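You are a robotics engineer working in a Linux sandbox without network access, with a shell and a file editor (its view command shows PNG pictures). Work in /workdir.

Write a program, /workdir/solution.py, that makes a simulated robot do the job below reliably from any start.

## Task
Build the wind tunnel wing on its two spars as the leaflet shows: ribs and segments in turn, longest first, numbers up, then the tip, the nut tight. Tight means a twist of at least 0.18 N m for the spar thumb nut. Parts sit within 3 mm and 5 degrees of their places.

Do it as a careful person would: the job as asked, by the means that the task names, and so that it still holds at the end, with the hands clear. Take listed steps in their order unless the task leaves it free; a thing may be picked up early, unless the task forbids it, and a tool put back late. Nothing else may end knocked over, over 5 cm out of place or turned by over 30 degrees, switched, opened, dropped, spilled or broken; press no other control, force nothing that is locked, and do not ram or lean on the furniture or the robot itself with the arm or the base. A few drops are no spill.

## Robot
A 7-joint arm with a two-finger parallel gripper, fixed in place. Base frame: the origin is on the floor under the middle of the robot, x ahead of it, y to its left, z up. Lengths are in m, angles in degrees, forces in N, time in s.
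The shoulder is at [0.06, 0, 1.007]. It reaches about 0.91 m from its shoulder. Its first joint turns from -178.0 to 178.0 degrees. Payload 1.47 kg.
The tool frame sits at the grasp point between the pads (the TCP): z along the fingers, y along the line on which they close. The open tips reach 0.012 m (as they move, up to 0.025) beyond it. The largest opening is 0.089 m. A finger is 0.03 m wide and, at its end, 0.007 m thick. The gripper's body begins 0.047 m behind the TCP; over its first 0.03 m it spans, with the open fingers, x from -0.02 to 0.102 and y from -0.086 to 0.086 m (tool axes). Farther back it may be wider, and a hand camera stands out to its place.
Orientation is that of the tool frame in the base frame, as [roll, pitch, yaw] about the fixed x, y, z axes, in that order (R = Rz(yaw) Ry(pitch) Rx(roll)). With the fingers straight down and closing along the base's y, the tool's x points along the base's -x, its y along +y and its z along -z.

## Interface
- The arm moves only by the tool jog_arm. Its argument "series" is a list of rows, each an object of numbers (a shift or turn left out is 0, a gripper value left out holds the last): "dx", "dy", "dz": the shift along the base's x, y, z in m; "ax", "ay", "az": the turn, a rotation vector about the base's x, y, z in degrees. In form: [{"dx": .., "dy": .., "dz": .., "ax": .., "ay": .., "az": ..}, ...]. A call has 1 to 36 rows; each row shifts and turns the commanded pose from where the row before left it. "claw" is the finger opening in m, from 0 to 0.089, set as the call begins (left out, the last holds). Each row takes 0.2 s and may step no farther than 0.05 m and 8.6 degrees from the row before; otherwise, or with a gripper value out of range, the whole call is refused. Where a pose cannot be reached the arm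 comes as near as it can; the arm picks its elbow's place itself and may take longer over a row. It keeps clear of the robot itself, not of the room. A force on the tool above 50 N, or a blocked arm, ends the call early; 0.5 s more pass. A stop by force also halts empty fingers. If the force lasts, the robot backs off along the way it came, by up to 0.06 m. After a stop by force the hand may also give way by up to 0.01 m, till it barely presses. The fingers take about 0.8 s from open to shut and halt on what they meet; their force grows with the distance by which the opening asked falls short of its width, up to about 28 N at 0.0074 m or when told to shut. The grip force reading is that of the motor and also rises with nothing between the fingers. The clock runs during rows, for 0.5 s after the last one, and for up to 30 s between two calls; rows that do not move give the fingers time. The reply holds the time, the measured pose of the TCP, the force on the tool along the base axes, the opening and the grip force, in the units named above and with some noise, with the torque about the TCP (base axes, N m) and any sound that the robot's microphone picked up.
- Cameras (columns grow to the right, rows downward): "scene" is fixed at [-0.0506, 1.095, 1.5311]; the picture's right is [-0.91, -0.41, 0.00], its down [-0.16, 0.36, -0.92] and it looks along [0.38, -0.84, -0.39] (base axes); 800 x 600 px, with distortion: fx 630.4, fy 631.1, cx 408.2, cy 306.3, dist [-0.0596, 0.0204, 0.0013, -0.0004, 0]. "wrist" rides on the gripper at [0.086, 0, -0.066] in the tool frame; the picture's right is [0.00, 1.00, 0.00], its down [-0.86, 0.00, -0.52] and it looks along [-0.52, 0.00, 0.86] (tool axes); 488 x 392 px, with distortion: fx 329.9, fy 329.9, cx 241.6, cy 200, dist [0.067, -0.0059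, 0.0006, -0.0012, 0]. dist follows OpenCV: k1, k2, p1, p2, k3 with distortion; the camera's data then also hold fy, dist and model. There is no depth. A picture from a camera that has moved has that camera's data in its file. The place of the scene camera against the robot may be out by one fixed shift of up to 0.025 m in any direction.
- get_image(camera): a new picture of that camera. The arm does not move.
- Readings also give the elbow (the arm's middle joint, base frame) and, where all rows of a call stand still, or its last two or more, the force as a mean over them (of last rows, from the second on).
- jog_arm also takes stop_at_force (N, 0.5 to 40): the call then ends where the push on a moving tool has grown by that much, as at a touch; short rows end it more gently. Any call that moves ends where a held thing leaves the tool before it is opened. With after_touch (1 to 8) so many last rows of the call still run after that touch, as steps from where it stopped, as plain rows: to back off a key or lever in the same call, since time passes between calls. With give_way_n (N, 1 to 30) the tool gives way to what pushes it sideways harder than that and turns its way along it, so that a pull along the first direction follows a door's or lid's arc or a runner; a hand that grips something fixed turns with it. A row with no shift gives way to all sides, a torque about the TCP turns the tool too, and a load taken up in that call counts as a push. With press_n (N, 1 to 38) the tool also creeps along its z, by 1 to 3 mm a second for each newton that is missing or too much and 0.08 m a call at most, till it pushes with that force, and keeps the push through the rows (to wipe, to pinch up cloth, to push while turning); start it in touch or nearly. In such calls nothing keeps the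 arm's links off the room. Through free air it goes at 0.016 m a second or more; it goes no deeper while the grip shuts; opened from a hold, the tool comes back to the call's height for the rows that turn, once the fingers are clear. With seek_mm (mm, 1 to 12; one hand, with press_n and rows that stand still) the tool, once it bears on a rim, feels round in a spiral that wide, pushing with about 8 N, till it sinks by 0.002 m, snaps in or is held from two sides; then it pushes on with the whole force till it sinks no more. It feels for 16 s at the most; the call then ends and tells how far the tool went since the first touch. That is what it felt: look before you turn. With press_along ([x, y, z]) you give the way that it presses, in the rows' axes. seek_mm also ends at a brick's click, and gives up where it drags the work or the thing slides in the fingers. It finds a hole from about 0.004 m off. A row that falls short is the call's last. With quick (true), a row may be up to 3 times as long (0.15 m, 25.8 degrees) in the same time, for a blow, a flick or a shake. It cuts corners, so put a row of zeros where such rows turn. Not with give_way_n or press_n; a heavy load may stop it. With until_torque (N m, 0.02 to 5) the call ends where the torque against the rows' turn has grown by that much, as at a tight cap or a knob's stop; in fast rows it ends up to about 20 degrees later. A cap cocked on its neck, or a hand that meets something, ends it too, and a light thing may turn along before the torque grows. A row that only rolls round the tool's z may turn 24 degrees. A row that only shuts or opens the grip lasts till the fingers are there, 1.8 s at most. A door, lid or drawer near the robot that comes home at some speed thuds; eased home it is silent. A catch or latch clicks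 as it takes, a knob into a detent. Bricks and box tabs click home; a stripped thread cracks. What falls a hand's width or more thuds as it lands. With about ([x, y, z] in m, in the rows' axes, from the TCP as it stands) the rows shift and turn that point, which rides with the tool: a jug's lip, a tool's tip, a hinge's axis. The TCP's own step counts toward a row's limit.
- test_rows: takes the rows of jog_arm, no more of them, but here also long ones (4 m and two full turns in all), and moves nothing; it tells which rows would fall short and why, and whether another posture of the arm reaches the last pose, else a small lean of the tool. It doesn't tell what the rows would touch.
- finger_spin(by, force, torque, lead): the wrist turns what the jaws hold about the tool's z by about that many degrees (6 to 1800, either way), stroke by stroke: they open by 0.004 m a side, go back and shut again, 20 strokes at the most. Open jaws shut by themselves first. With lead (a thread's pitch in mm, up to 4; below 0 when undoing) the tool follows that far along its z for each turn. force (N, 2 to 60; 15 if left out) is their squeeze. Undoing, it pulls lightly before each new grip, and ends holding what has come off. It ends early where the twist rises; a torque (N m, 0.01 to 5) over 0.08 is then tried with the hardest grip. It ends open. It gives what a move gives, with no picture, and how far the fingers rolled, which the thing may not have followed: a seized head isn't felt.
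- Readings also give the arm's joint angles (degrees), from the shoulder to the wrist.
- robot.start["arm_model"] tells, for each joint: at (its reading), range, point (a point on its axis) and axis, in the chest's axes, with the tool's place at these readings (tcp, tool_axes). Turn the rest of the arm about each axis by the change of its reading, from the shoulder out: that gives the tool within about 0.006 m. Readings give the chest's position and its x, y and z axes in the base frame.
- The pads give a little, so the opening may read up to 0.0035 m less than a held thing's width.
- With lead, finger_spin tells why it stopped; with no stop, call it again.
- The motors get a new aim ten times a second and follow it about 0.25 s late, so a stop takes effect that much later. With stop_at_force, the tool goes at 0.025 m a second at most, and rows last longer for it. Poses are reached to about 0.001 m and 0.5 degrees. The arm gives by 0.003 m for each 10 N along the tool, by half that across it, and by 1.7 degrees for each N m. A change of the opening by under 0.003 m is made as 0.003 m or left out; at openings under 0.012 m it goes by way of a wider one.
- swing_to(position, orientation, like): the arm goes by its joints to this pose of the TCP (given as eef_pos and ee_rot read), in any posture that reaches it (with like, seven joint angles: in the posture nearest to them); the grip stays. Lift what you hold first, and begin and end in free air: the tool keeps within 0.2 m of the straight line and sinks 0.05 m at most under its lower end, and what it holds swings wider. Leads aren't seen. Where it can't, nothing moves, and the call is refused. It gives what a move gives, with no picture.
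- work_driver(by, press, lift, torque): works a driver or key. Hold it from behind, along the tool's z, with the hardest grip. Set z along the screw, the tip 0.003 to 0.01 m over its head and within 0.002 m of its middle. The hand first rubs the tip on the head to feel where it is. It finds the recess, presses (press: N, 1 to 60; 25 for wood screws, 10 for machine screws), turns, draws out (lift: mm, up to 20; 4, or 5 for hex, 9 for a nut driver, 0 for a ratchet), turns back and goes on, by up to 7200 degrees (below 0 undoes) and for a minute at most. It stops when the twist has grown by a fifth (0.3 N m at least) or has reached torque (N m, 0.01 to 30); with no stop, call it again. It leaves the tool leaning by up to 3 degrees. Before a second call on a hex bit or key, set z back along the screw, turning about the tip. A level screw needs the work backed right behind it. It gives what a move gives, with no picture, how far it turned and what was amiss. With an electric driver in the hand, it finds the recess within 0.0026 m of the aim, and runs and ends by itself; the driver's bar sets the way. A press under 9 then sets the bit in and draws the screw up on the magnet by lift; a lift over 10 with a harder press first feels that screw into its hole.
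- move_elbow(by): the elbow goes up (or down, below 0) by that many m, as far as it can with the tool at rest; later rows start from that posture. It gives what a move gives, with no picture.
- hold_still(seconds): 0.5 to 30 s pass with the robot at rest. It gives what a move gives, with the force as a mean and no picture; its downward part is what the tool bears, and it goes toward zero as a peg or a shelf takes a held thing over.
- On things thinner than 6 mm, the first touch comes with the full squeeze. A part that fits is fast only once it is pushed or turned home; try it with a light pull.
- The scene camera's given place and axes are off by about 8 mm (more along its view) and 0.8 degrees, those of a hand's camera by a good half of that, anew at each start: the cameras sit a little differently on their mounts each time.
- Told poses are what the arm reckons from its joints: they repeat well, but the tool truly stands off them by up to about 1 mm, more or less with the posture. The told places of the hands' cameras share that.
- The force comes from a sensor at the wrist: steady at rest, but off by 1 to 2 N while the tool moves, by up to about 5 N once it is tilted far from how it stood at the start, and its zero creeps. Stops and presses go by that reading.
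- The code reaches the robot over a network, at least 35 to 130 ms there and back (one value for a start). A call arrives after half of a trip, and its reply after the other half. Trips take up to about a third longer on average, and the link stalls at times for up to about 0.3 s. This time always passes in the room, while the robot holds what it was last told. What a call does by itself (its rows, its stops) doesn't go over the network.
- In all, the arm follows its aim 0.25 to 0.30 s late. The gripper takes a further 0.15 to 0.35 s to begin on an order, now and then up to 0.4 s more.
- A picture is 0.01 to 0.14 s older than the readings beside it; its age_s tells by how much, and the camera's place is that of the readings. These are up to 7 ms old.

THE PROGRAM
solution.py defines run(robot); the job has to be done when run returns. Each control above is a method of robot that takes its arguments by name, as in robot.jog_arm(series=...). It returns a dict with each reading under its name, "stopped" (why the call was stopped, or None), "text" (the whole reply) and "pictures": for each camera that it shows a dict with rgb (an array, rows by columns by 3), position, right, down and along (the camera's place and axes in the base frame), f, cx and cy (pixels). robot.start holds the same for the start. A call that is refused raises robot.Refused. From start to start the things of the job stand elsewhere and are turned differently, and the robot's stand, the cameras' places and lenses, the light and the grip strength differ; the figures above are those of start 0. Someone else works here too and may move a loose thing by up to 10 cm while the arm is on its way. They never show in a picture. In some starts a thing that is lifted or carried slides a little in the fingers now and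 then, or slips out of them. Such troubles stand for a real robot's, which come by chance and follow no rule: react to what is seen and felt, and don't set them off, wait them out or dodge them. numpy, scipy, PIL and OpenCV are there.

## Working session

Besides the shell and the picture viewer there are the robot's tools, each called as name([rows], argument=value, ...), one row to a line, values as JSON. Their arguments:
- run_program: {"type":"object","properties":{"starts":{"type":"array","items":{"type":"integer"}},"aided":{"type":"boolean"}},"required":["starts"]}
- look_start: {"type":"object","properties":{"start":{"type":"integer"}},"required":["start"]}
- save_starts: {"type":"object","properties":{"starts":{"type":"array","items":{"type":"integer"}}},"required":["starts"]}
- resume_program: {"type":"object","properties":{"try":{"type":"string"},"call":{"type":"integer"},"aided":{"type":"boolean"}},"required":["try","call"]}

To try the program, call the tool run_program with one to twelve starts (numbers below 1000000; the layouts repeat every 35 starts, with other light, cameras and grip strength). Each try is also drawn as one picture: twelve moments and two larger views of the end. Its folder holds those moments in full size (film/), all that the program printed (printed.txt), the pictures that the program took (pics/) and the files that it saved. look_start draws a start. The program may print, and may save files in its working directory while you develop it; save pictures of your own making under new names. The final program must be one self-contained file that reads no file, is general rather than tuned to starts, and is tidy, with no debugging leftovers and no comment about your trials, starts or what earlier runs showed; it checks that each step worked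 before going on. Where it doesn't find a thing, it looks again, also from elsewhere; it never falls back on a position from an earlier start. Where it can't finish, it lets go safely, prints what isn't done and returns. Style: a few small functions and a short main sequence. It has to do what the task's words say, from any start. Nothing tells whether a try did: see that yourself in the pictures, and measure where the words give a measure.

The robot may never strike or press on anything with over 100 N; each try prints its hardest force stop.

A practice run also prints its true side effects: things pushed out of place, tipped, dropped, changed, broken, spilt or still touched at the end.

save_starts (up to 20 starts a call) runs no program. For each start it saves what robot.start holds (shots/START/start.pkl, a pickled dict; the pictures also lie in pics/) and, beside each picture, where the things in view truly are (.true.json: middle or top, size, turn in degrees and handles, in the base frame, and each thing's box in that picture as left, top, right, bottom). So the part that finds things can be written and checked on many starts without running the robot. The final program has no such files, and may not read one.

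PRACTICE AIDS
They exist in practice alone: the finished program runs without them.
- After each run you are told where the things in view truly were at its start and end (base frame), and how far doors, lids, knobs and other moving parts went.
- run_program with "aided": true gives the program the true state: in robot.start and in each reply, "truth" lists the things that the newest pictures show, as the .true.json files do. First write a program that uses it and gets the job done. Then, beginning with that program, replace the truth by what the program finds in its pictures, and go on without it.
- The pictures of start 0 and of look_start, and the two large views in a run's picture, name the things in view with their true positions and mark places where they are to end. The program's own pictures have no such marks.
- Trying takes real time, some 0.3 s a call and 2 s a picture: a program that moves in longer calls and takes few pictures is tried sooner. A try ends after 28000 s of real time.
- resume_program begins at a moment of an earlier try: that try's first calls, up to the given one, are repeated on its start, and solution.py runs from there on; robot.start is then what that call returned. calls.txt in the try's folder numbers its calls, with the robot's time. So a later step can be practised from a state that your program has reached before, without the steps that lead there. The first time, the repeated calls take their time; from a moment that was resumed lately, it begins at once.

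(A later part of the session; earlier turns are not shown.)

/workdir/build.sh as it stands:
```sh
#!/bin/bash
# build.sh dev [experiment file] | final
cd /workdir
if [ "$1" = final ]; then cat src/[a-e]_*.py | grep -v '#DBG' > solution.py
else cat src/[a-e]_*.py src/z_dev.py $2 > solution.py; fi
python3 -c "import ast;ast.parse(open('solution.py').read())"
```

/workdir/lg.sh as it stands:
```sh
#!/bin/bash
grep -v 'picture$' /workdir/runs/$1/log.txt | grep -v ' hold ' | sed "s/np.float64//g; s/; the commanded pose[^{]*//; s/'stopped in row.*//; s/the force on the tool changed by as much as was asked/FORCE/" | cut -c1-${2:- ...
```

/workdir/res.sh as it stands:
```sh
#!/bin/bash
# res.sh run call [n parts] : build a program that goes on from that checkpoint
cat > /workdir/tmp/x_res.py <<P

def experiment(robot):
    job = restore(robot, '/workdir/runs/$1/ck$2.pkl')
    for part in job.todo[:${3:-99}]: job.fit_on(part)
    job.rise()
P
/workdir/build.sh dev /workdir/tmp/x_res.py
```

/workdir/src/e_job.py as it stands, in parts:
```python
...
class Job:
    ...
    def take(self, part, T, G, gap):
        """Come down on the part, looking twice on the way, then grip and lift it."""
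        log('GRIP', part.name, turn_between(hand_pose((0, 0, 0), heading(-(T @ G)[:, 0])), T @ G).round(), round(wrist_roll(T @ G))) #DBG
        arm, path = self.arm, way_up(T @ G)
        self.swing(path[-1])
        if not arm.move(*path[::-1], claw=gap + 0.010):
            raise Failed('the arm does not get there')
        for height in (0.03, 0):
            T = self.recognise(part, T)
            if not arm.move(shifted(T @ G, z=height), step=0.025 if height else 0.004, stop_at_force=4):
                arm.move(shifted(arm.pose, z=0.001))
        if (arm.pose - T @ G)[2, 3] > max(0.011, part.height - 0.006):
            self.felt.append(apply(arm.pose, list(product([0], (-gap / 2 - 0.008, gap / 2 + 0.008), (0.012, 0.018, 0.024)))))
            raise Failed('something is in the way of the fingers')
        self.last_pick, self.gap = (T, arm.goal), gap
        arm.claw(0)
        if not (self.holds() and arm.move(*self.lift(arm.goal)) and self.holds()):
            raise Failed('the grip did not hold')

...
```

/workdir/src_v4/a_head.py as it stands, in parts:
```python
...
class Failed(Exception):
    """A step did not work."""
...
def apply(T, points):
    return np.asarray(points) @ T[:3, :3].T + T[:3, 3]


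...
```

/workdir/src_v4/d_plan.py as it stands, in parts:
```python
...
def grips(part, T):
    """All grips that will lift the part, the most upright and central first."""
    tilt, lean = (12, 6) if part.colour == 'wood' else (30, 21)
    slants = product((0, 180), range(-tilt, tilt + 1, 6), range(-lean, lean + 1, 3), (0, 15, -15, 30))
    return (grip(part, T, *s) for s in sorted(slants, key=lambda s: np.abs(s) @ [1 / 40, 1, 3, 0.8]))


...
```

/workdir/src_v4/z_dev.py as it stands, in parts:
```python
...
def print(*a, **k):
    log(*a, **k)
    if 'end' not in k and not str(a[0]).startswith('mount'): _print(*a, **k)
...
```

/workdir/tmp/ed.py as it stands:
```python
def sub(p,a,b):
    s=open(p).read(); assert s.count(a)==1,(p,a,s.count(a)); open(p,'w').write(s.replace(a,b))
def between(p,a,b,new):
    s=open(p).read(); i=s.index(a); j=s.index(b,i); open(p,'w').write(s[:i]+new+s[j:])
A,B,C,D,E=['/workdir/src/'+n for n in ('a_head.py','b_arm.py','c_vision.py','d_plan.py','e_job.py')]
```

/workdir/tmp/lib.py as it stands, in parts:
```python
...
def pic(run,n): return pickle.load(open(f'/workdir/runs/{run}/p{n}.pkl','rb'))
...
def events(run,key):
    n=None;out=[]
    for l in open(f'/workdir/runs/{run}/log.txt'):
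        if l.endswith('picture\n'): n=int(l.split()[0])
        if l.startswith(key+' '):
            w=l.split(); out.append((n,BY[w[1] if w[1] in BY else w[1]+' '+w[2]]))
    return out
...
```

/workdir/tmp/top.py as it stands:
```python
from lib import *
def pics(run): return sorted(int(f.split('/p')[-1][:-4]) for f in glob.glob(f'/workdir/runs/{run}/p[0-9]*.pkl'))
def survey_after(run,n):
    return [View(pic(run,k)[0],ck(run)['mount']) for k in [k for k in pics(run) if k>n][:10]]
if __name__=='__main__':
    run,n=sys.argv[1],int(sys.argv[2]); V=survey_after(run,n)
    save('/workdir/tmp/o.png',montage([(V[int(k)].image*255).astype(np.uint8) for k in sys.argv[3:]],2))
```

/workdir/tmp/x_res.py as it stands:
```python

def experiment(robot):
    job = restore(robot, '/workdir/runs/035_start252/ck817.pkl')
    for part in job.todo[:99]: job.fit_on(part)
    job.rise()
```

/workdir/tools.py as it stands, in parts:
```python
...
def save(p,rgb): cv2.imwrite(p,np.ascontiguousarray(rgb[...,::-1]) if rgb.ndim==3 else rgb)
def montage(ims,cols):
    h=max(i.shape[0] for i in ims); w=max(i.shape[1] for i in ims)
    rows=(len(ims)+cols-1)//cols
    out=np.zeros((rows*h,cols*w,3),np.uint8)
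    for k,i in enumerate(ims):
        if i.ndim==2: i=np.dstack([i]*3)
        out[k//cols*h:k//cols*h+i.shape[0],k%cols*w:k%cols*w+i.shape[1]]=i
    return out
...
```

```bash
cd /workdir && ./lg.sh 036_start252 200 | grep -a -v swin | grep -a -A9 'GRIP' | sed 's/ q \[[^]]*\]//' | head -44; cd tmp; python3 - <<'E'
from top import *
run='036_start252'
ev=events(run,'seen'); print(ev[:6])
save('/workdir/tmp/o.png',montage([cv2.resize(pic(run,n)[0]['rgb'],None,fx=1.5,fy=1.5) for n,_ in (ev[1],ev[5])],2))
E
```

```text
GRIP tip [ 0.  0. -0.] 5
  818 jog_ 2 t 1400.4 [0.7019, 0.0047, 1.0498] F [1.4, -0.3, -0.5] T [0.03, 0.2, 0.04] op 35.3 0.0  
  820 jog_ 13 t 1406.0 [0.521, 0.0079, 0.837] F [1.0, -0.2, 0.4] T [0.03, 0.14, 0.02] op 31.2 0.0  
seen tip [0.5147 0.0076 0.73  ] -4.11 0.85 []
  823 jog_ 3 t 1409.8 [0.5205, 0.0076, 0.786] F [0.9, -0.2, 0.3] T [0.02, 0.14, 0.02] op 31.2 0.1  
seen tip [0.5141 0.0075 0.73  ] -4.12 0.67 []
  826 jog_ 8 t 1413.2 [0.5199, 0.0073, 0.769] F [0.1, -0.4, 1.5] T [0.06, 0.14, 0.02] op 31.2 0.0 stopped in row 7: FORCE{
  827 jog_ 1 t 1414.0 [0.5199, 0.0076, 0.7698] F [0.8, -0.4, 0.0] T [0.05, 0.12, 0.0] op 31.2 0.0  
tip: something is in the way of the fingers
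  828 jog_ 3 t 1415.2 [0.5198, 0.0076, 0.7698] F [0.9, -0.4, 0.2] T [0.06, 0.14, 0.01] op 33.8 0.0  
--
nut 0.87 [0]; tip 0.73 [0]; GRIP tip [ 0.  6. -0.] 5
  864 jog_ 13 t 1463.8 [0.5389, 0.0069, 0.8376] F [1.2, -0.4, 0.3] T [0.06, 0.18, 0.02] op 31.2 0.0  
seen tip [0.5147 0.0074 0.73  ] -4.02 0.87 []
  867 jog_ 3 t 1467.5 [0.5382, 0.0061, 0.7881] F [1.0, -0.2, 0.6] T [0.03, 0.14, 0.01] op 31.2 0.1  
seen tip [0.5139 0.0074 0.73  ] -3.98 0.79 []
  870 jog_ 8 t 1470.7 [0.5381, 0.0061, 0.7688] F [1.5, -0.6, 1.0] T [0.09, 0.14, 0.0] op 31.2 0.1 stopped in row 7: FORCE{
  871 jog_ 1 t 1471.5 [0.5377, 0.0062, 0.7699] F [1.3, -0.3, 0.5] T [0.05, 0.18, 0.01] op 31.2 0.1  
tip: something is in the way of the fingers
  872 jog_ 3 t 1472.7 [0.5377, 0.0061, 0.7699] F [1.2, -0.4, 0.4] T [0.07, 0.16, 0.01] op 33.8 0.0  
  874 jog_ 16 t 1477.5 [0.5375, 0.0067, 1.05] F [1.1, -0.4, 0.2] T [0.07, 0.16, 0.02] op 33.8 0.2  
--
nut 0.84 [0]; tip 0.73 [0]; GRIP tip [0. 6. 0.] 5
  908 jog_ 13 t 1521.6 [0.5542, 0.0059, 0.8382] F [1.2, -0.3, 0.9] T [0.06, 0.16, 0.01] op 30.8 0.1  
seen tip [0.5146 0.0073 0.73  ] -3.95 0.87 []
  911 jog_ 3 t 1525.4 [0.5528, 0.0053, 0.788] F [1.0, -0.3, 0.3] T [0.06, 0.15, 0.02] op 30.8 0.1  
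seen tip [0.5137 0.0073 0.73  ] -3.97 0.84 []
  914 jog_ 8 t 1528.6 [0.5525, 0.0051, 0.7675] F [0.9, -0.5, 1.2] T [0.08, 0.17, 0.02] op 30.8 0.1 stopped in row 7: FORCE{
  915 jog_ 1 t 1529.3 [0.5525, 0.0051, 0.7686] F [1.0, -0.5, 0.2] T [0.08, 0.15, 0.01] op 30.8 0.1  
  916 jog_ 3 t 1531.1 [0.5525, 0.0051, 0.7686] F [0.9, -0.3, 0.3] T [0.06, 0.14, 0.01] op 0.0 22.3  
tip: the grip did not hold
  918 jog_ 3 t 1533.9 [0.5525, 0.0051, 0.7686] F [1.0, -0.3, 0.3] T [0.05, 0.14, 0.01] op 32.7 0.1  
--
nut 0.88 [0]; tip 0.75 [0]; GRIP tip [0. 6. 0.] 5
  954 jog_ 13 t 1583.2 [0.5541, 0.0056, 0.8381] F [1.0, -0.1, 0.3] T [0.03, 0.15, 0.01] op 31.5 0.2  
seen tip [0.5145 0.0074 0.73  ] -3.9 0.87 []
  957 jog_ 3 t 1586.9 [0.5531, 0.0052, 0.788] F [1.0, -0.3, 0.3] T [0.05, 0.15, 0.01] op 31.5 0.0  
seen tip [0.514  0.0071 0.73  ] -3.87 0.83 []
  960 jog_ 8 t 1590.2 [0.5531, 0.0046, 0.7674] F [0.9, -0.3, 1.2] T [0.05, 0.16, 0.02] op 31.5 0.0 stopped in row 8: FORCE{
  961 jog_ 1 t 1590.9 [0.553, 0.0049, 0.7684] F [1.1, -0.3, 0.4] T [0.06, 0.16, 0.01] op 31.5 0.1  
  962 jog_ 3 t 1592.7 [0.553, 0.0049, 0.7684] F [1.1, -0.3, 0.4] T [0.05, 0.15, 0.01] op 0.0 22.8  
tip: the grip did not hold
  964 jog_ 3 t 1595.3 [0.553, 0.0049, 0.7684] F [1.2, -0.3, 0.5] T [0.05, 0.16, 0.01] op 32.7 0.0  
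--
[(822, Part(name='tip', colour='black', chord=0.097, top_chord=0.091, height=0.012)), (825, Part(name='tip', colour='black', chord=0.097, top_chord=0.091, height=0.012)), (866, Part(name='tip', colour='black', chord=0.097, top_chord=0.091, height=0.012)), (869, Part(name='tip', colour='black', chord=0.097, top_chord=0.091, height=0.012)), (910, Part(name='tip', colour='black', chord=0.097, top_chord=0.091, height=0.012)), (913, Part(name='tip', colour='black', chord=0.097, top_chord=0.091, height=0.012))]
```

View /workdir/tmp/o.png

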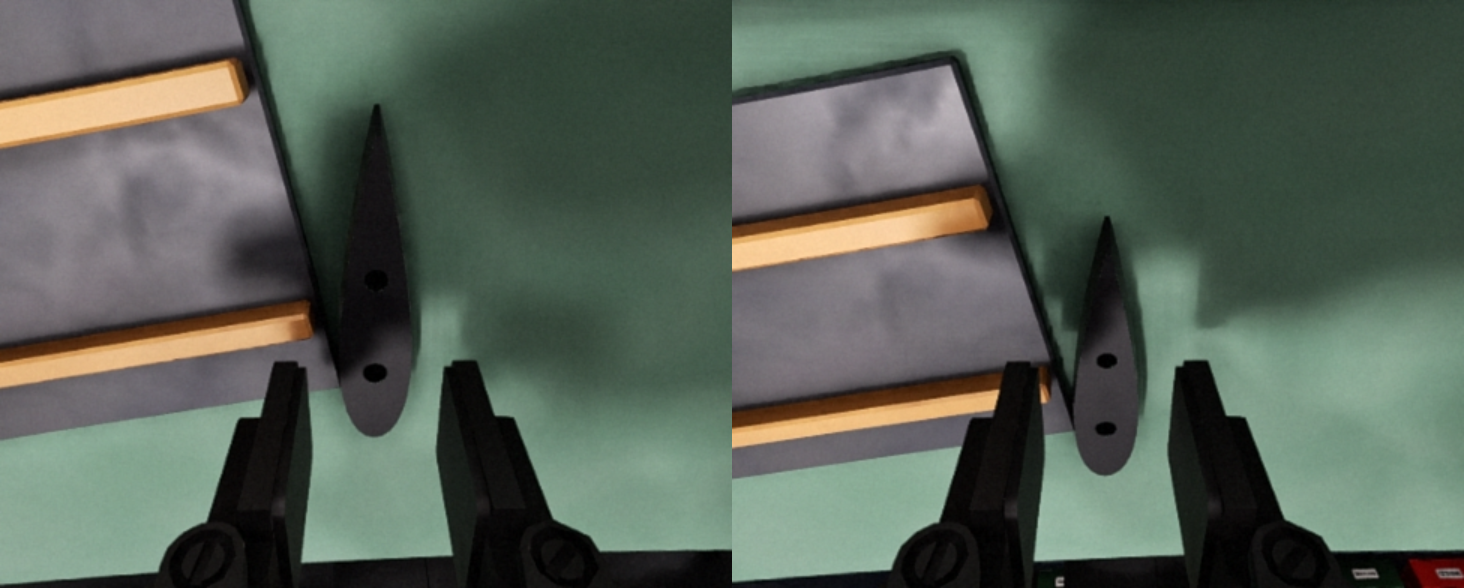

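```bash
cd /workdir && python3 - <<'E'
import sys; sys.path.insert(0,'tmp')
from ed import *
between(E, "        if (arm.pose - T @ G)[2, 3] > max(0.011", "        self.last_pick, self.gap = ", '''        short = (arm.pose - T @ G)[2, 3]
        if short > 0.004:
            self.felt.append(apply(arm.pose, list(product([0], (-gap / 2 - 0.008, gap / 2 + 0.008), (0.012, 0.018, 0.024)))))
        if short > (0.011 if part.colour == 'wood' else part.height - 0.005):
            raise Failed('something is in the way of the fingers')
''')
sub(D, "(0, 15, -15, 30))", "(0, 21, -21, 36))")
sub(D, "[1 / 40, 1, 3, 0.8]", "[1 / 40, 1, 3, 0.6]")
E
./res.sh 035_start252 817
```

```text
(no output)
```

resume_program(try="035_start252", call=817)

```text
start 252: the program ran to its end; ended at 2079 s after 416 calls; force stops 0; side effects: none; picture: runs/037_start252/film.png
truly, at the start (base frame, m): first wing rib middle [0.534, 0.281, 0.746], turned 6.0 degrees; first wing segment middle [0.528, -0.142, 0.74], turned 2.0 degrees; second wing rib middle [0.521, 0.399, 0.746], turned 6.0 degrees; second wing segment middle [0.518, -0.372, 0.741], turned -2.0 degrees; third wing rib middle [0.554, 0.106, 0.746], turned 6.0 degrees; third wing segment middle [0.539, -0.22, 0.74], turned 15.0 degrees; fourth wing rib middle [0.541, 0.223, 0.746], turned 6.0 degrees; fifth wing rib middle [0.56, 0.047, 0.746], turned 6.0 degrees; fifth wing segment middle [0.536, -0.078, 0.741], turned -2.0 degrees; sixth wing rib middle [0.547, 0.164, 0.746], turned 6.0 degrees; sixth wing segment middle [0.543, -0.292, 0.74], turned -5.0 degrees; seventh wing rib middle [0.528, 0.34, 0.746], turned 6.0 degrees; seventh wing segment middle [0.698, -0.316, 0.74], turned 75.0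 degrees; wing tip middle [0.532, -0.024, 0.736], turned -1.0 degrees; spar thumb nut middle [0.679, -0.202, 0.737], turned -16.0 degrees; rib board middle [0.541, 0.223, 0.737], turned -84.0 degrees
truly, at the end (base frame, m): first wing rib middle [0.701, -0.02, 0.75], turned -91.0 degrees; first wing segment middle [0.702, -0.021, 0.763], turned -89.0 degrees; second wing rib middle [0.701, -0.019, 0.776], turned -89.0 degrees; second wing segment middle [0.702, -0.018, 0.789], turned -88.0 degrees; third wing rib middle [0.701, -0.016, 0.802], turned -88.0 degrees; third wing segment middle [0.702, -0.016, 0.815], turned -88.0 degrees; fourth wing rib middle [0.701, -0.014, 0.828], turned -88.0 degrees; fourth wing segment middle [0.701, -0.014, 0.841], turned -90.0 degrees; fifth wing rib middle [0.701, -0.012, 0.854], turned -90.0 degrees; fifth wing segment middle [0.701, -0.012, 0.867], turned -90.0 degrees; sixth wing rib middle [0.701, -0.01, 0.88], turned -89.0 degrees; sixth wing segment middle [0.701, -0.01, 0.893], turned -90.0 degrees; seventh wing rib middle [0.701, -0.008, 0.906], turned -90.0 degrees; seventh wing segment middle [0.701, -0.008, 0.919], turned -90.0 degrees; wing tip middle [0.701, -0.006, 0.935], turned -90.0 degrees; spar thumb nut middle [0.701, 0.015, 0.948], turned 76.0 degrees
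tip: something is in the way of the fingers
tip: something is in the way of the fingers
```

```bash
cd /workdir && ./build.sh dev
```

```text
(no output)
```

run_program(starts=[262,263,264,265,266,268,270,272,273,277,279])

```text
start 262: the program ran to its end; ended at 1417 s after 848 calls; force stops 0; side effects: none; picture: runs/038_start262/film.png
truly, at the start (base frame, m): first wing rib middle [0.467, 0.194, 0.746], turned 2.0 degrees; first wing segment middle [0.591, -0.255, 0.74], turned 8.0 degrees; second wing rib middle [0.464, 0.312, 0.746], turned 2.0 degrees; second wing segment middle [0.465, -0.471, 0.741], turned 1.0 degrees; third wing rib middle [0.472, 0.017, 0.746], turned 2.0 degrees; third wing segment middle [0.601, -0.345, 0.74], turned -178.0 degrees; fourth wing rib middle [0.469, 0.135, 0.746], turned 2.0 degrees; fourth wing segment middle [0.518, -0.539, 0.74], turned 8.0 degrees; fifth wing rib middle [0.474, -0.042, 0.746], turned 2.0 degrees; fifth wing segment middle [0.5, -0.18, 0.741], turned 11.0 degrees; sixth wing rib middle [0.47, 0.076, 0.746], turned 2.0 degrees; sixth wing segment middle [0.631, -0.452, 0.74], turned 147.0 degrees; seventh wing rib middle [0.465, 0.253, 0.746], turned 2.0 degrees; seventh wing segment middle [0.473, -0.304, 0.74], turned 94.0 degrees; wing tip middle [0.445, -0.11, 0.736], turned -3.0 degrees; spar thumb nut middle [0.565, -0.118, 0.737], turned -155.0 degrees
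truly, at the end (base frame, m): first wing rib middle [0.651, -0.121, 0.75], turned -90.0 degrees; first wing segment middle [0.651, -0.121, 0.763], turned -90.0 degrees; second wing rib middle [0.651, -0.119, 0.776], turned -90.0 degrees; second wing segment middle [0.652, -0.118, 0.789], turned -89.0 degrees; third wing rib middle [0.651, -0.116, 0.802], turned -89.0 degrees; third wing segment middle [0.651, -0.116, 0.815], turned -90.0 degrees; fourth wing rib middle [0.651, -0.114, 0.828], turned -90.0 degrees; fourth wing segment middle [0.651, -0.115, 0.841], turned -90.0 degrees; fifth wing rib middle [0.651, -0.113, 0.854], turned -90.0 degrees; fifth wing segment middle [0.651, -0.112, 0.867], turned -89.0 degrees; sixth wing rib middle [0.651, -0.11, 0.88], turned -89.0 degrees; sixth wing segment middle [0.651, -0.11, 0.893], turned -91.0 degrees; seventh wing rib middle [0.651, -0.108, 0.906], turned -91.0 degrees; seventh wing segment middle [0.651, -0.108, 0.919], turned -90.0 degrees; wing tip middle [0.651, -0.106, 0.935], turned -90.0 degrees; spar thumb nut middle [0.651, -0.085, 0.948], turned -97.0 degrees
segment 151: it was lost or held up on the way

start 263: the program ran to its end; ended at 1526 s after 857 calls; force stops 0; side effects: none; picture: runs/038_start263/film.png
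truly, at the start (base frame, m): first wing rib middle [0.538, 0.189, 0.746], turned -3.0 degrees; first wing segment middle [0.542, -0.185, 0.74], turned 1.0 degrees; second wing rib middle [0.545, 0.307, 0.746], turned -3.0 degrees; second wing segment middle [0.531, -0.419, 0.741], turned 0.0 degrees; third wing rib middle [0.528, 0.012, 0.746], turned -3.0 degrees; third wing segment middle [0.526, -0.306, 0.74], turned -4.0 degrees; fourth wing rib middle [0.535, 0.13, 0.746], turned -3.0 degrees; fourth wing segment middle [0.53, -0.513, 0.74], turned -26.0 degrees; fifth wing rib middle [0.525, -0.047, 0.746], turned -3.0 degrees; fifth wing segment middle [0.573, -0.112, 0.741], turned 8.0 degrees; sixth wing rib middle [0.532, 0.071, 0.746], turned -3.0 degrees; sixth wing segment middle [0.589, -0.358, 0.74], turned -179.0 degrees; seventh wing rib middle [0.542, 0.248, 0.746], turned -3.0 degrees; seventh wing segment middle [0.585, -0.243, 0.74], turned -10.0 degrees; wing tip middle [0.701, -0.223, 0.736], turned 107.0 degrees; spar thumb nut middle [0.716, -0.348, 0.737], turned -50.0 degrees
truly, at the end (base frame, m): first wing rib middle [0.702, -0.07, 0.75], turned -89.0 degrees; first wing segment middle [0.701, -0.07, 0.763], turned -89.0 degrees; second wing rib middle [0.701, -0.068, 0.776], turned -89.0 degrees; second wing segment middle [0.701, -0.068, 0.789], turned -89.0 degrees; third wing rib middle [0.701, -0.066, 0.802], turned -89.0 degrees; third wing segment middle [0.701, -0.066, 0.815], turned -90.0 degrees; fourth wing rib middle [0.7, -0.064, 0.828], turned -90.0 degrees; fourth wing segment middle [0.701, -0.064, 0.841], turned -90.0 degrees; fifth wing rib middle [0.701, -0.062, 0.854], turned -90.0 degrees; fifth wing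 segment middle [0.701, -0.062, 0.867], turned -91.0 degrees; sixth wing rib middle [0.701, -0.06, 0.88], turned -89.0 degrees; sixth wing segment middle [0.701, -0.061, 0.893], turned -89.0 degrees; seventh wing rib middle [0.701, -0.058, 0.906], turned -90.0 degrees; seventh wing segment middle [0.701, -0.058, 0.919], turned -90.0 degrees; wing tip middle [0.701, -0.056, 0.935], turned -90.0 degrees; spar thumb nut middle [0.701, -0.035, 0.948], turned 72.0 degrees
rib 115: it was lost or held up on the way
rib 106: it was lost or held up on the way

start 264: the program ran to its end; ended at 1389 s after 813 calls; force stops 0; side effects: none; picture: runs/038_start264/film.png
truly, at the start (base frame, m): first wing rib middle [0.515, 0.292, 0.746], turned -1.0 degrees; first wing segment middle [0.729, -0.311, 0.74], turned -103.0 degrees; second wing rib middle [0.517, 0.41, 0.746], turned -1.0 degrees; second wing segment middle [0.513, -0.346, 0.741], turned -5.0 degrees; third wing rib middle [0.512, 0.115, 0.746], turned -1.0 degrees; third wing segment middle [0.441, -0.109, 0.74], turned 94.0 degrees; fourth wing rib middle [0.514, 0.233, 0.746], turned -1.0 degrees; fourth wing segment middle [0.507, -0.438, 0.74], turned 14.0 degrees; fifth wing rib middle [0.511, 0.056, 0.746], turned -1.0 degrees; fifth wing segment middle [0.543, -0.102, 0.74], turned 154.0 degrees; sixth wing rib middle [0.513, 0.174, 0.746], turned -1.0 degrees; sixth wing segment middle [0.483, -0.281, 0.74], turned 169.0 degrees; seventh wing rib middle [0.516, 0.351, 0.746], turned -1.0 degrees; seventh wing segment middle [0.71, -0.174, 0.74], turned -23.0 degrees; wing tip middle [0.557, -0.011, 0.736], turned -6.0 degrees; spar thumb nut middle [0.513, -0.215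, 0.737], turned 15.0 degrees
truly, at the end (base frame, m): first wing rib middle [0.701, -0.02, 0.75], turned -90.0 degrees; first wing segment middle [0.701, -0.02, 0.763], turned -90.0 degrees; second wing rib middle [0.701, -0.018, 0.776], turned -91.0 degrees; second wing segment middle [0.701, -0.019, 0.789], turned -90.0 degrees; third wing rib middle [0.701, -0.017, 0.802], turned -90.0 degrees; third wing segment middle [0.701, -0.016, 0.815], turned -90.0 degrees; fourth wing rib middle [0.701, -0.014, 0.828], turned -90.0 degrees; fourth wing segment middle [0.701, -0.014, 0.841], turned -91.0 degrees; fifth wing rib middle [0.7, -0.012, 0.854], turned -91.0 degrees; fifth wing segment middle [0.701, -0.012, 0.867], turned -91.0 degrees; sixth wing rib middle [0.701, -0.01, 0.88], turned -90.0 degrees; sixth wing segment middle [0.701, -0.01, 0.893], turned -90.0 degrees; seventh wing rib middle [0.701, -0.008, 0.906], turned -90.0 degrees; seventh wing segment middle [0.701, -0.008, 0.919], turned -91.0 degrees; wing tip middle [0.701, -0.006, 0.935], turned -90.0 degrees; spar thumb nut middle [0.701, 0.015, 0.948], turned 94.0 degrees
segment 151: it is no longer where it was

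start 265: the program ran to its end; ended at 1835 s after 1131 calls; force stops 0; side effects: none; picture: runs/038_start265/film.png
truly, at the start (base frame, m): first wing rib middle [0.49, 0.235, 0.746], turned 2.0 degrees; first wing segment middle [0.569, -0.227, 0.74], turned 0.0 degrees; second wing rib middle [0.487, 0.353, 0.746], turned 2.0 degrees; second wing segment middle [0.507, -0.407, 0.741], turned -1.0 degrees; third wing rib middle [0.495, 0.058, 0.746], turned 2.0 degrees; third wing segment middle [0.524, -0.3, 0.74], turned 4.0 degrees; fourth wing rib middle [0.492, 0.176, 0.746], turned 2.0 degrees; fourth wing segment middle [0.484, -0.487, 0.74], turned 18.0 degrees; fifth wing rib middle [0.497, -0.001, 0.746], turned 2.0 degrees; fifth wing segment middle [0.463, -0.126, 0.74], turned -162.0 degrees; sixth wing rib middle [0.493, 0.117, 0.746], turned 2.0 degrees; sixth wing segment middle [0.483, -0.356, 0.74], turned -1.0 degrees; seventh wing rib middle [0.488, 0.294, 0.746], turned 2.0 degrees; seventh wing segment middle [0.567, -0.119, 0.74], turned 86.0 degrees; wing tip middle [0.676, -0.311, 0.736], turned -24.0 degrees; spar thumb nut middle [0.385, -0.292, 0.737], turned 141.0 degrees
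truly, at the end (base frame, m): first wing rib middle [0.651, -0.07, 0.75], turned -90.0 degrees; first wing segment middle [0.652, -0.07, 0.763], turned -90.0 degrees; second wing rib middle [0.651, -0.068, 0.776], turned -90.0 degrees; second wing segment middle [0.651, -0.068, 0.789], turned -90.0 degrees; third wing rib middle [0.651, -0.066, 0.802], turned -90.0 degrees; third wing segment middle [0.651, -0.066, 0.815], turned -90.0 degrees; fourth wing rib middle [0.651, -0.064, 0.828], turned -90.0 degrees; fourth wing segment middle [0.65, -0.065, 0.841], turned -90.0 degrees; fifth wing rib middle [0.651, -0.063, 0.854], turned -90.0 degrees; fifth wing segment middle [0.651, -0.063, 0.866], turned -90.0 degrees; sixth wing rib middle [0.651, -0.06, 0.879], turned -89.0 degrees; sixth wing segment middle [0.651, -0.06, 0.892], turned -90.0 degrees; seventh wing rib middle [0.651, -0.059, 0.905], turned -92.0 degrees; seventh wing segment middle [0.651, -0.059, 0.918], turned -92.0 degrees; wing tip middle [0.651, -0.056, 0.935], turned -91.0 degrees; spar thumb nut middle [0.651, -0.035, 0.948], turned 94.0 degrees
segment 151: the grip did not hold
segment 151: it was lost or held up on the way
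rib 106: it was lost or held up on the way
rib 106: the grip did not hold
rib 106: it was lost or held up on the way
rib 106: the grip did not hold
nut: it did not get over the spars
nut: the grip did not hold
nut: it is not on the spar
nut: it is not to be seen
nut: it is not to be seen
nut: it is not to be seen
nut: it is not to be seen
nut: it is not to be seen
Stopped: nut could not be put on. Not done: nut.

start 266: the program ran to its end; ended at 1500 s after 850 calls; force stops 0; side effects: none; picture: runs/038_start266/film.png
truly, at the start (base frame, m): first wing rib middle [0.531, 0.23, 0.746], turned 0.0 degrees; first wing segment middle [0.543, -0.193, 0.74], turned -9.0 degrees; second wing rib middle [0.531, 0.348, 0.746], turned 0.0 degrees; second wing segment middle [0.604, -0.398, 0.741], turned 4.0 degrees; third wing rib middle [0.531, 0.053, 0.746], turned 0.0 degrees; third wing segment middle [0.702, -0.281, 0.74], turned 46.0 degrees; fourth wing rib middle [0.531, 0.171, 0.746], turned 0.0 degrees; fourth wing segment middle [0.623, -0.485, 0.74], turned -12.0 degrees; fifth wing rib middle [0.531, -0.006, 0.746], turned 0.0 degrees; fifth wing segment middle [0.549, -0.071, 0.741], turned -9.0 degrees; sixth wing rib middle [0.531, 0.112, 0.746], turned 0.0 degrees; sixth wing segment middle [0.56, -0.312, 0.74], turned 0.0 degrees; seventh wing rib middle [0.531, 0.289, 0.746], turned 0.0 degrees; seventh wing segment middle [0.526, -0.259, 0.74], turned 174.0 degrees; wing tip middle [0.715, 0.275, 0.736], turned 86.0 degrees; spar thumb nut middle [0.435, -0.088, 0.737], turned -128.0 degrees
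truly, at the end (base frame, m): first wing rib middle [0.701, -0.071, 0.75], turned -91.0 degrees; first wing segment middle [0.701, -0.07, 0.763], turned -90.0 degrees; second wing rib middle [0.701, -0.068, 0.776], turned -90.0 degrees; second wing segment middle [0.701, -0.068, 0.789], turned -90.0 degrees; third wing rib middle [0.701, -0.066, 0.802], turned -90.0 degrees; third wing segment middle [0.701, -0.066, 0.815], turned -91.0 degrees; fourth wing rib middle [0.701, -0.064, 0.828], turned -91.0 degrees; fourth wing segment middle [0.7, -0.064, 0.841], turned -92.0 degrees; fifth wing rib middle [0.701, -0.062, 0.854], turned -92.0 degrees; fifth wing segment middle [0.701, -0.062, 0.867], turned -90.0 degrees; sixth wing rib middle [0.701, -0.06, 0.88], turned -89.0 degrees; sixth wing segment middle [0.701, -0.06, 0.893], turned -90.0 degrees; seventh wing rib middle [0.701, -0.058, 0.906], turned -90.0 degrees; seventh wing segment middle [0.701, -0.059, 0.919], turned -90.0 degrees; wing tip middle [0.701, -0.056, 0.935], turned -90.0 degrees; spar thumb nut middle [0.701, -0.035, 0.948], turned -62.0 degrees
segment 142: it is no longer where it was

start 268: the program ran to its end; ended at 1523 s after 864 calls; force stops 0; side effects: none; picture: runs/038_start268/film.png
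truly, at the start (base frame, m): first wing rib middle [0.522, 0.292, 0.746], turned -1.0 degrees; first wing segment middle [0.714, -0.282, 0.74], turned -72.0 degrees; second wing rib middle [0.523, 0.41, 0.746], turned -1.0 degrees; second wing segment middle [0.575, -0.323, 0.741], turned 6.0 degrees; third wing rib middle [0.52, 0.115, 0.746], turned -1.0 degrees; third wing segment middle [0.538, -0.253, 0.74], turned 178.0 degrees; fourth wing rib middle [0.521, 0.233, 0.746], turned -1.0 degrees; fourth wing segment middle [0.532, -0.441, 0.74], turned -3.0 degrees; fifth wing rib middle [0.52, 0.056, 0.746], turned -1.0 degrees; fifth wing segment middle [0.521, -0.06, 0.74], turned -10.0 degrees; sixth wing rib middle [0.521, 0.174, 0.746], turned -1.0 degrees; sixth wing segment middle [0.622, -0.148, 0.74], turned -21.0 degrees; seventh wing rib middle [0.523, 0.351, 0.746], turned -1.0 degrees; seventh wing segment middle [0.484, -0.16, 0.74], turned 106.0 degrees; wing tip middle [0.732, 0.209, 0.736], turned 97.0 degrees; spar thumb nut middle [0.466, -0.368, 0.737], turned 166.0 degrees
truly, at the end (base frame, m): first wing rib middle [0.701, -0.021, 0.75], turned -90.0 degrees; first wing segment middle [0.701, -0.02, 0.763], turned -90.0 degrees; second wing rib middle [0.701, -0.019, 0.776], turned -89.0 degrees; second wing segment middle [0.701, -0.018, 0.789], turned -90.0 degrees; third wing rib middle [0.701, -0.016, 0.802], turned -90.0 degrees; third wing segment middle [0.701, -0.016, 0.815], turned -90.0 degrees; fourth wing rib middle [0.701, -0.014, 0.828], turned -91.0 degrees; fourth wing segment middle [0.7, -0.014, 0.841], turned -90.0 degrees; fifth wing rib middle [0.701, -0.012, 0.854], turned -90.0 degrees; fifth wing segment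 middle [0.701, -0.012, 0.867], turned -90.0 degrees; sixth wing rib middle [0.701, -0.01, 0.88], turned -90.0 degrees; sixth wing segment middle [0.701, -0.01, 0.893], turned -89.0 degrees; seventh wing rib middle [0.701, -0.008, 0.906], turned -89.0 degrees; seventh wing segment middle [0.701, -0.008, 0.919], turned -90.0 degrees; wing tip middle [0.701, -0.006, 0.935], turned -90.0 degrees; spar thumb nut middle [0.701, 0.015, 0.948], turned -103.0 degrees
segment 160: it was lost or held up on the way

start 270: the program ran to its end; ended at 1390 s after 790 calls; force stops 0; side effects: none; picture: runs/038_start270/film.png
truly, at the start (base frame, m): first wing rib middle [0.422, 0.146, 0.746], turned 1.0 degrees; first wing segment middle [0.399, -0.302, 0.74], turned 179.0 degrees; second wing rib middle [0.421, 0.264, 0.746], turned 1.0 degrees; second wing segment middle [0.421, -0.513, 0.741], turned 6.0 degrees; third wing rib middle [0.424, -0.031, 0.746], turned 1.0 degrees; third wing segment middle [0.45, -0.392, 0.74], turned 171.0 degrees; fourth wing rib middle [0.423, 0.087, 0.746], turned 1.0 degrees; fifth wing rib middle [0.425, -0.09, 0.746], turned 1.0 degrees; fifth wing segment middle [0.427, -0.227, 0.741], turned -6.0 degrees; sixth wing rib middle [0.424, 0.028, 0.746], turned 1.0 degrees; sixth wing segment middle [0.431, -0.46, 0.74], turned 0.0 degrees; seventh wing rib middle [0.422, 0.205, 0.746], turned 1.0 degrees; seventh wing segment middle [0.607, -0.334, 0.74], turned -66.0 degrees; wing tip middle [0.467, -0.159, 0.736], turned -8.0 degrees; spar thumb nut middle [0.536, -0.466, 0.737], turned -162.0 degrees; rib board middle [0.423, 0.087, 0.737], turned -89.0 degrees
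truly, at the end (base frame, m): first wing rib middle [0.601, -0.171, 0.75], turned -90.0 degrees; first wing segment middle [0.601, -0.171, 0.763], turned -90.0 degrees; second wing rib middle [0.601, -0.169, 0.776], turned -90.0 degrees; second wing segment middle [0.601, -0.169, 0.789], turned -90.0 degrees; third wing rib middle [0.601, -0.167, 0.802], turned -90.0 degrees; third wing segment middle [0.601, -0.166, 0.815], turned -89.0 degrees; fourth wing rib middle [0.601, -0.164, 0.828], turned -89.0 degrees; fourth wing segment middle [0.601, -0.164, 0.841], turned -89.0 degrees; fifth wing rib middle [0.602, -0.162, 0.854], turned -89.0 degrees; fifth wing segment middle [0.601, -0.162, 0.867], turned -89.0 degrees; sixth wing rib middle [0.601, -0.16, 0.88], turned -89.0 degrees; sixth wing segment middle [0.601, -0.16, 0.893], turned -90.0 degrees; seventh wing rib middle [0.6, -0.158, 0.906], turned -90.0 degrees; seventh wing segment middle [0.601, -0.159, 0.919], turned -90.0 degrees; wing tip middle [0.601, -0.157, 0.935], turned -90.0 degrees; spar thumb nut middle [0.601, -0.135, 0.948], turned -74.0 degrees

start 272: the program ran to its end; ended at 1528 s after 867 calls; force stops 0; side effects: none; picture: runs/038_start272/film.png
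truly, at the start (base frame, m): first wing rib middle [0.506, 0.222, 0.746], turned -2.0 degrees; first wing segment middle [0.481, -0.183, 0.74], turned 0.0 degrees; second wing rib middle [0.511, 0.34, 0.746], turned -2.0 degrees; second wing segment middle [0.491, -0.39, 0.741], turned -34.0 degrees; third wing rib middle [0.5, 0.045, 0.746], turned -2.0 degrees; third wing segment middle [0.481, -0.301, 0.74], turned 0.0 degrees; fourth wing rib middle [0.504, 0.163, 0.746], turned -2.0 degrees; fourth wing segment middle [0.439, -0.488, 0.74], turned -2.0 degrees; fifth wing rib middle [0.498, -0.014, 0.746], turned -2.0 degrees; fifth wing segment middle [0.509, -0.126, 0.74], turned -1.0 degrees; sixth wing rib middle [0.502, 0.104, 0.746], turned -2.0 degrees; sixth wing segment middle [0.662, -0.303, 0.74], turned -141.0 degrees; seventh wing rib middle [0.509, 0.281, 0.746], turned -2.0 degrees; seventh wing segment middle [0.653, -0.205, 0.74], turned -2.0 degrees; wing tip middle [0.465, -0.068, 0.736], turned 4.0 degrees; spar thumb nut middle [0.384, 0.099, 0.737], turned -173.0 degrees
truly, at the end (base frame, m): first wing rib middle [0.651, -0.07, 0.75], turned -89.0 degrees; first wing segment middle [0.651, -0.07, 0.763], turned -89.0 degrees; second wing rib middle [0.651, -0.068, 0.776], turned -89.0 degrees; second wing segment middle [0.651, -0.068, 0.789], turned -91.0 degrees; third wing rib middle [0.65, -0.066, 0.802], turned -91.0 degrees; third wing segment middle [0.651, -0.066, 0.815], turned -91.0 degrees; fourth wing rib middle [0.651, -0.065, 0.828], turned -90.0 degrees; fourth wing segment middle [0.651, -0.064, 0.841], turned -90.0 degrees; fifth wing rib middle [0.651, -0.062, 0.854], turned -90.0 degrees; fifth wing segment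 middle [0.651, -0.062, 0.867], turned -91.0 degrees; sixth wing rib middle [0.651, -0.06, 0.88], turned -91.0 degrees; sixth wing segment middle [0.65, -0.06, 0.893], turned -91.0 degrees; seventh wing rib middle [0.651, -0.058, 0.906], turned -91.0 degrees; seventh wing segment middle [0.652, -0.058, 0.919], turned -90.0 degrees; wing tip middle [0.651, -0.056, 0.935], turned -90.0 degrees; spar thumb nut middle [0.651, -0.035, 0.948], turned -153.0 degrees
segment 151: the grip did not hold
segment 115: it is no longer where it was

start 273: the program ran to its end; ended at 1439 s after 819 calls; force stops 0; side effects: none; picture: runs/038_start273/film.png
truly, at the start (base frame, m): first wing rib middle [0.478, 0.285, 0.746], turned 1.0 degrees; first wing segment middle [0.47, -0.137, 0.74], turned 0.0 degrees; second wing rib middle [0.476, 0.403, 0.746], turned 1.0 degrees; second wing segment middle [0.403, -0.346, 0.741], turned 97.0 degrees; third wing rib middle [0.482, 0.108, 0.746], turned 1.0 degrees; third wing segment middle [0.487, -0.217, 0.74], turned -173.0 degrees; fourth wing rib middle [0.479, 0.226, 0.746], turned 1.0 degrees; fourth wing segment middle [0.532, -0.41, 0.74], turned -40.0 degrees; fifth wing rib middle [0.483, 0.049, 0.746], turned 1.0 degrees; fifth wing segment middle [0.492, -0.019, 0.741], turned -7.0 degrees; sixth wing rib middle [0.48, 0.167, 0.746], turned 1.0 degrees; sixth wing segment middle [0.533, -0.284, 0.74], turned -173.0 degrees; seventh wing rib middle [0.477, 0.344, 0.746], turned 1.0 degrees; seventh wing segment middle [0.643, -0.164, 0.74], turned -71.0 degrees; wing tip middle [0.376, 0.03, 0.736], turned -82.0 degrees; spar thumb nut middle [0.629, -0.299, 0.737], turned -167.0 degrees
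truly, at the end (base frame, m): first wing rib middle [0.651, -0.02, 0.75], turned -88.0 degrees; first wing segment middle [0.651, -0.02, 0.763], turned -90.0 degrees; second wing rib middle [0.651, -0.019, 0.776], turned -90.0 degrees; second wing segment middle [0.652, -0.018, 0.789], turned -89.0 degrees; third wing rib middle [0.652, -0.016, 0.802], turned -89.0 degrees; third wing segment middle [0.651, -0.017, 0.815], turned -89.0 degrees; fourth wing rib middle [0.651, -0.015, 0.828], turned -89.0 degrees; fourth wing segment middle [0.651, -0.014, 0.841], turned -90.0 degrees; fifth wing rib middle [0.651, -0.012, 0.854], turned -90.0 degrees; fifth wing segment middle [0.651, -0.012, 0.867], turned -89.0 degrees; sixth wing rib middle [0.651, -0.01, 0.88], turned -89.0 degrees; sixth wing segment middle [0.651, -0.01, 0.893], turned -90.0 degrees; seventh wing rib middle [0.651, -0.008, 0.906], turned -90.0 degrees; seventh wing segment middle [0.651, -0.008, 0.919], turned -90.0 degrees; wing tip middle [0.651, -0.006, 0.935], turned -90.0 degrees; spar thumb nut middle [0.651, 0.015, 0.948], turned -41.0 degrees
segment 115: it is no longer where it was

start 277: the program ran to its end; ended at 1105 s after 638 calls; force stops 0; side effects: wing bay6 on the floor; picture: runs/038_start277/film.png
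truly, at the start (base frame, m): first wing rib middle [0.607, 0.292, 0.746], turned -4.0 degrees; first wing segment middle [0.579, -0.148, 0.74], turned -8.0 degrees; second wing rib middle [0.616, 0.409, 0.746], turned -4.0 degrees; second wing segment middle [0.483, -0.383, 0.741], turned 88.0 degrees; third wing rib middle [0.593, 0.115, 0.746], turned -4.0 degrees; third wing segment middle [0.608, -0.223, 0.74], turned 11.0 degrees; fourth wing rib middle [0.602, 0.233, 0.746], turned -4.0 degrees; fourth wing segment middle [0.6, -0.406, 0.74], turned 111.0 degrees; fifth wing rib middle [0.588, 0.056, 0.746], turned -4.0 degrees; fifth wing segment middle [0.539, -0.081, 0.74], turned 4.0 degrees; sixth wing rib middle [0.597, 0.174, 0.746], turned -4.0 degrees; sixth wing segment middle [0.606, -0.294, 0.74], turned 12.0 degrees; seventh wing rib middle [0.611, 0.351, 0.746], turned -4.0 degrees; seventh wing segment middle [0.733, -0.215, 0.74], turned -81.0 degrees; wing tip middle [0.636, -0.021, 0.736], turned 11.0 degrees; spar thumb nut middle [0.698, -0.3, 0.737], turned 170.0 degrees
truly, at the end (base frame, m): first wing rib middle [0.751, -0.02, 0.75], turned -89.0 degrees; first wing segment middle [0.751, -0.02, 0.763], turned -90.0 degrees; second wing rib middle [0.751, -0.018, 0.776], turned -90.0 degrees; second wing segment middle [0.751, -0.018, 0.789], turned -90.0 degrees; third wing rib middle [0.751, -0.016, 0.802], turned -90.0 degrees; third wing segment middle [0.751, -0.016, 0.815], turned -90.0 degrees; fourth wing rib middle [0.751, -0.014, 0.828], turned -90.0 degrees; fourth wing segment middle [0.751, -0.014, 0.841], turned -90.0 degrees; fifth wing rib middle [0.751, -0.013, 0.854], turned -90.0 degrees; fifth wing segment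 middle [0.751, -0.012, 0.867], turned -88.0 degrees; sixth wing rib middle [0.751, -0.01, 0.88], turned -90.0 degrees; sixth wing segment middle [0.293, 0.017, 0.01], turned -143.0 degrees; seventh wing rib middle [0.611, 0.351, 0.746], turned -4.0 degrees; seventh wing segment middle [0.736, -0.218, 0.74], turned -85.0 degrees; wing tip middle [0.636, -0.021, 0.736], turned 11.0 degrees; spar thumb nut middle [0.698, -0.3, 0.737], turned 170.0 degrees
segment 115: it was lost or held up on the way
segment 115: it is no longer where it was
segment 115: it was lost or held up on the way
segment 115: it is not to be seen
segment 115: it is not to be seen
segment 115: it is not to be seen
segment 115: it is not to be seen
segment 115: it is not to be seen
Stopped: segment 115 could not be put on. Not done: segment 115, rib 106, segment 106, tip, nut.

start 279: the program ran to its end; ended at 1508 s after 825 calls; force stops 0; side effects: none; picture: runs/038_start279/film.png
truly, at the start (base frame, m): first wing rib middle [0.527, 0.215, 0.746], turned 5.0 degrees; first wing segment middle [0.534, -0.178, 0.74], turned 2.0 degrees; second wing rib middle [0.517, 0.333, 0.746], turned 5.0 degrees; second wing segment middle [0.532, -0.426, 0.741], turned -15.0 degrees; third wing rib middle [0.542, 0.039, 0.746], turned 5.0 degrees; third wing segment middle [0.501, -0.294, 0.74], turned 176.0 degrees; fourth wing rib middle [0.532, 0.157, 0.746], turned 5.0 degrees; fourth wing segment middle [0.658, -0.303, 0.74], turned 82.0 degrees; fifth wing rib middle [0.548, -0.02, 0.746], turned 5.0 degrees; fifth wing segment middle [0.551, -0.115, 0.741], turned -2.0 degrees; sixth wing rib middle [0.537, 0.098, 0.746], turned 5.0 degrees; sixth wing segment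 middle [0.534, -0.346, 0.74], turned 0.0 degrees; seventh wing rib middle [0.522, 0.274, 0.746], turned 5.0 degrees; seventh wing segment middle [0.527, -0.232, 0.74], turned 2.0 degrees; wing tip middle [0.426, 0.035, 0.736], turned -86.0 degrees; spar thumb nut middle [0.674, -0.453, 0.737], turned 106.0 degrees
truly, at the end (base frame, m): first wing rib middle [0.701, -0.07, 0.75], turned -89.0 degrees; first wing segment middle [0.7, -0.07, 0.763], turned -91.0 degrees; second wing rib middle [0.701, -0.068, 0.776], turned -90.0 degrees; second wing segment middle [0.701, -0.069, 0.789], turned -90.0 degrees; third wing rib middle [0.701, -0.066, 0.802], turned -90.0 degrees; third wing segment middle [0.701, -0.066, 0.815], turned -90.0 degrees; fourth wing rib middle [0.701, -0.064, 0.828], turned -90.0 degrees; fourth wing segment middle [0.701, -0.064, 0.841], turned -90.0 degrees; fifth wing rib middle [0.7, -0.063, 0.854], turned -90.0 degrees; fifth wing segment middle [0.701, -0.062, 0.867], turned -90.0 degrees; sixth wing rib middle [0.701, -0.06, 0.88], turned -90.0 degrees; sixth wing segment middle [0.701, -0.06, 0.893], turned -90.0 degrees; seventh wing rib middle [0.701, -0.059, 0.906], turned -90.0 degrees; seventh wing segment middle [0.701, -0.059, 0.919], turned -90.0 degrees; wing tip middle [0.701, -0.056, 0.935], turned -90.0 degrees; spar thumb nut middle [0.701, -0.035, 0.948], turned -167.0 degrees
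segment 115: the grip did not hold
```

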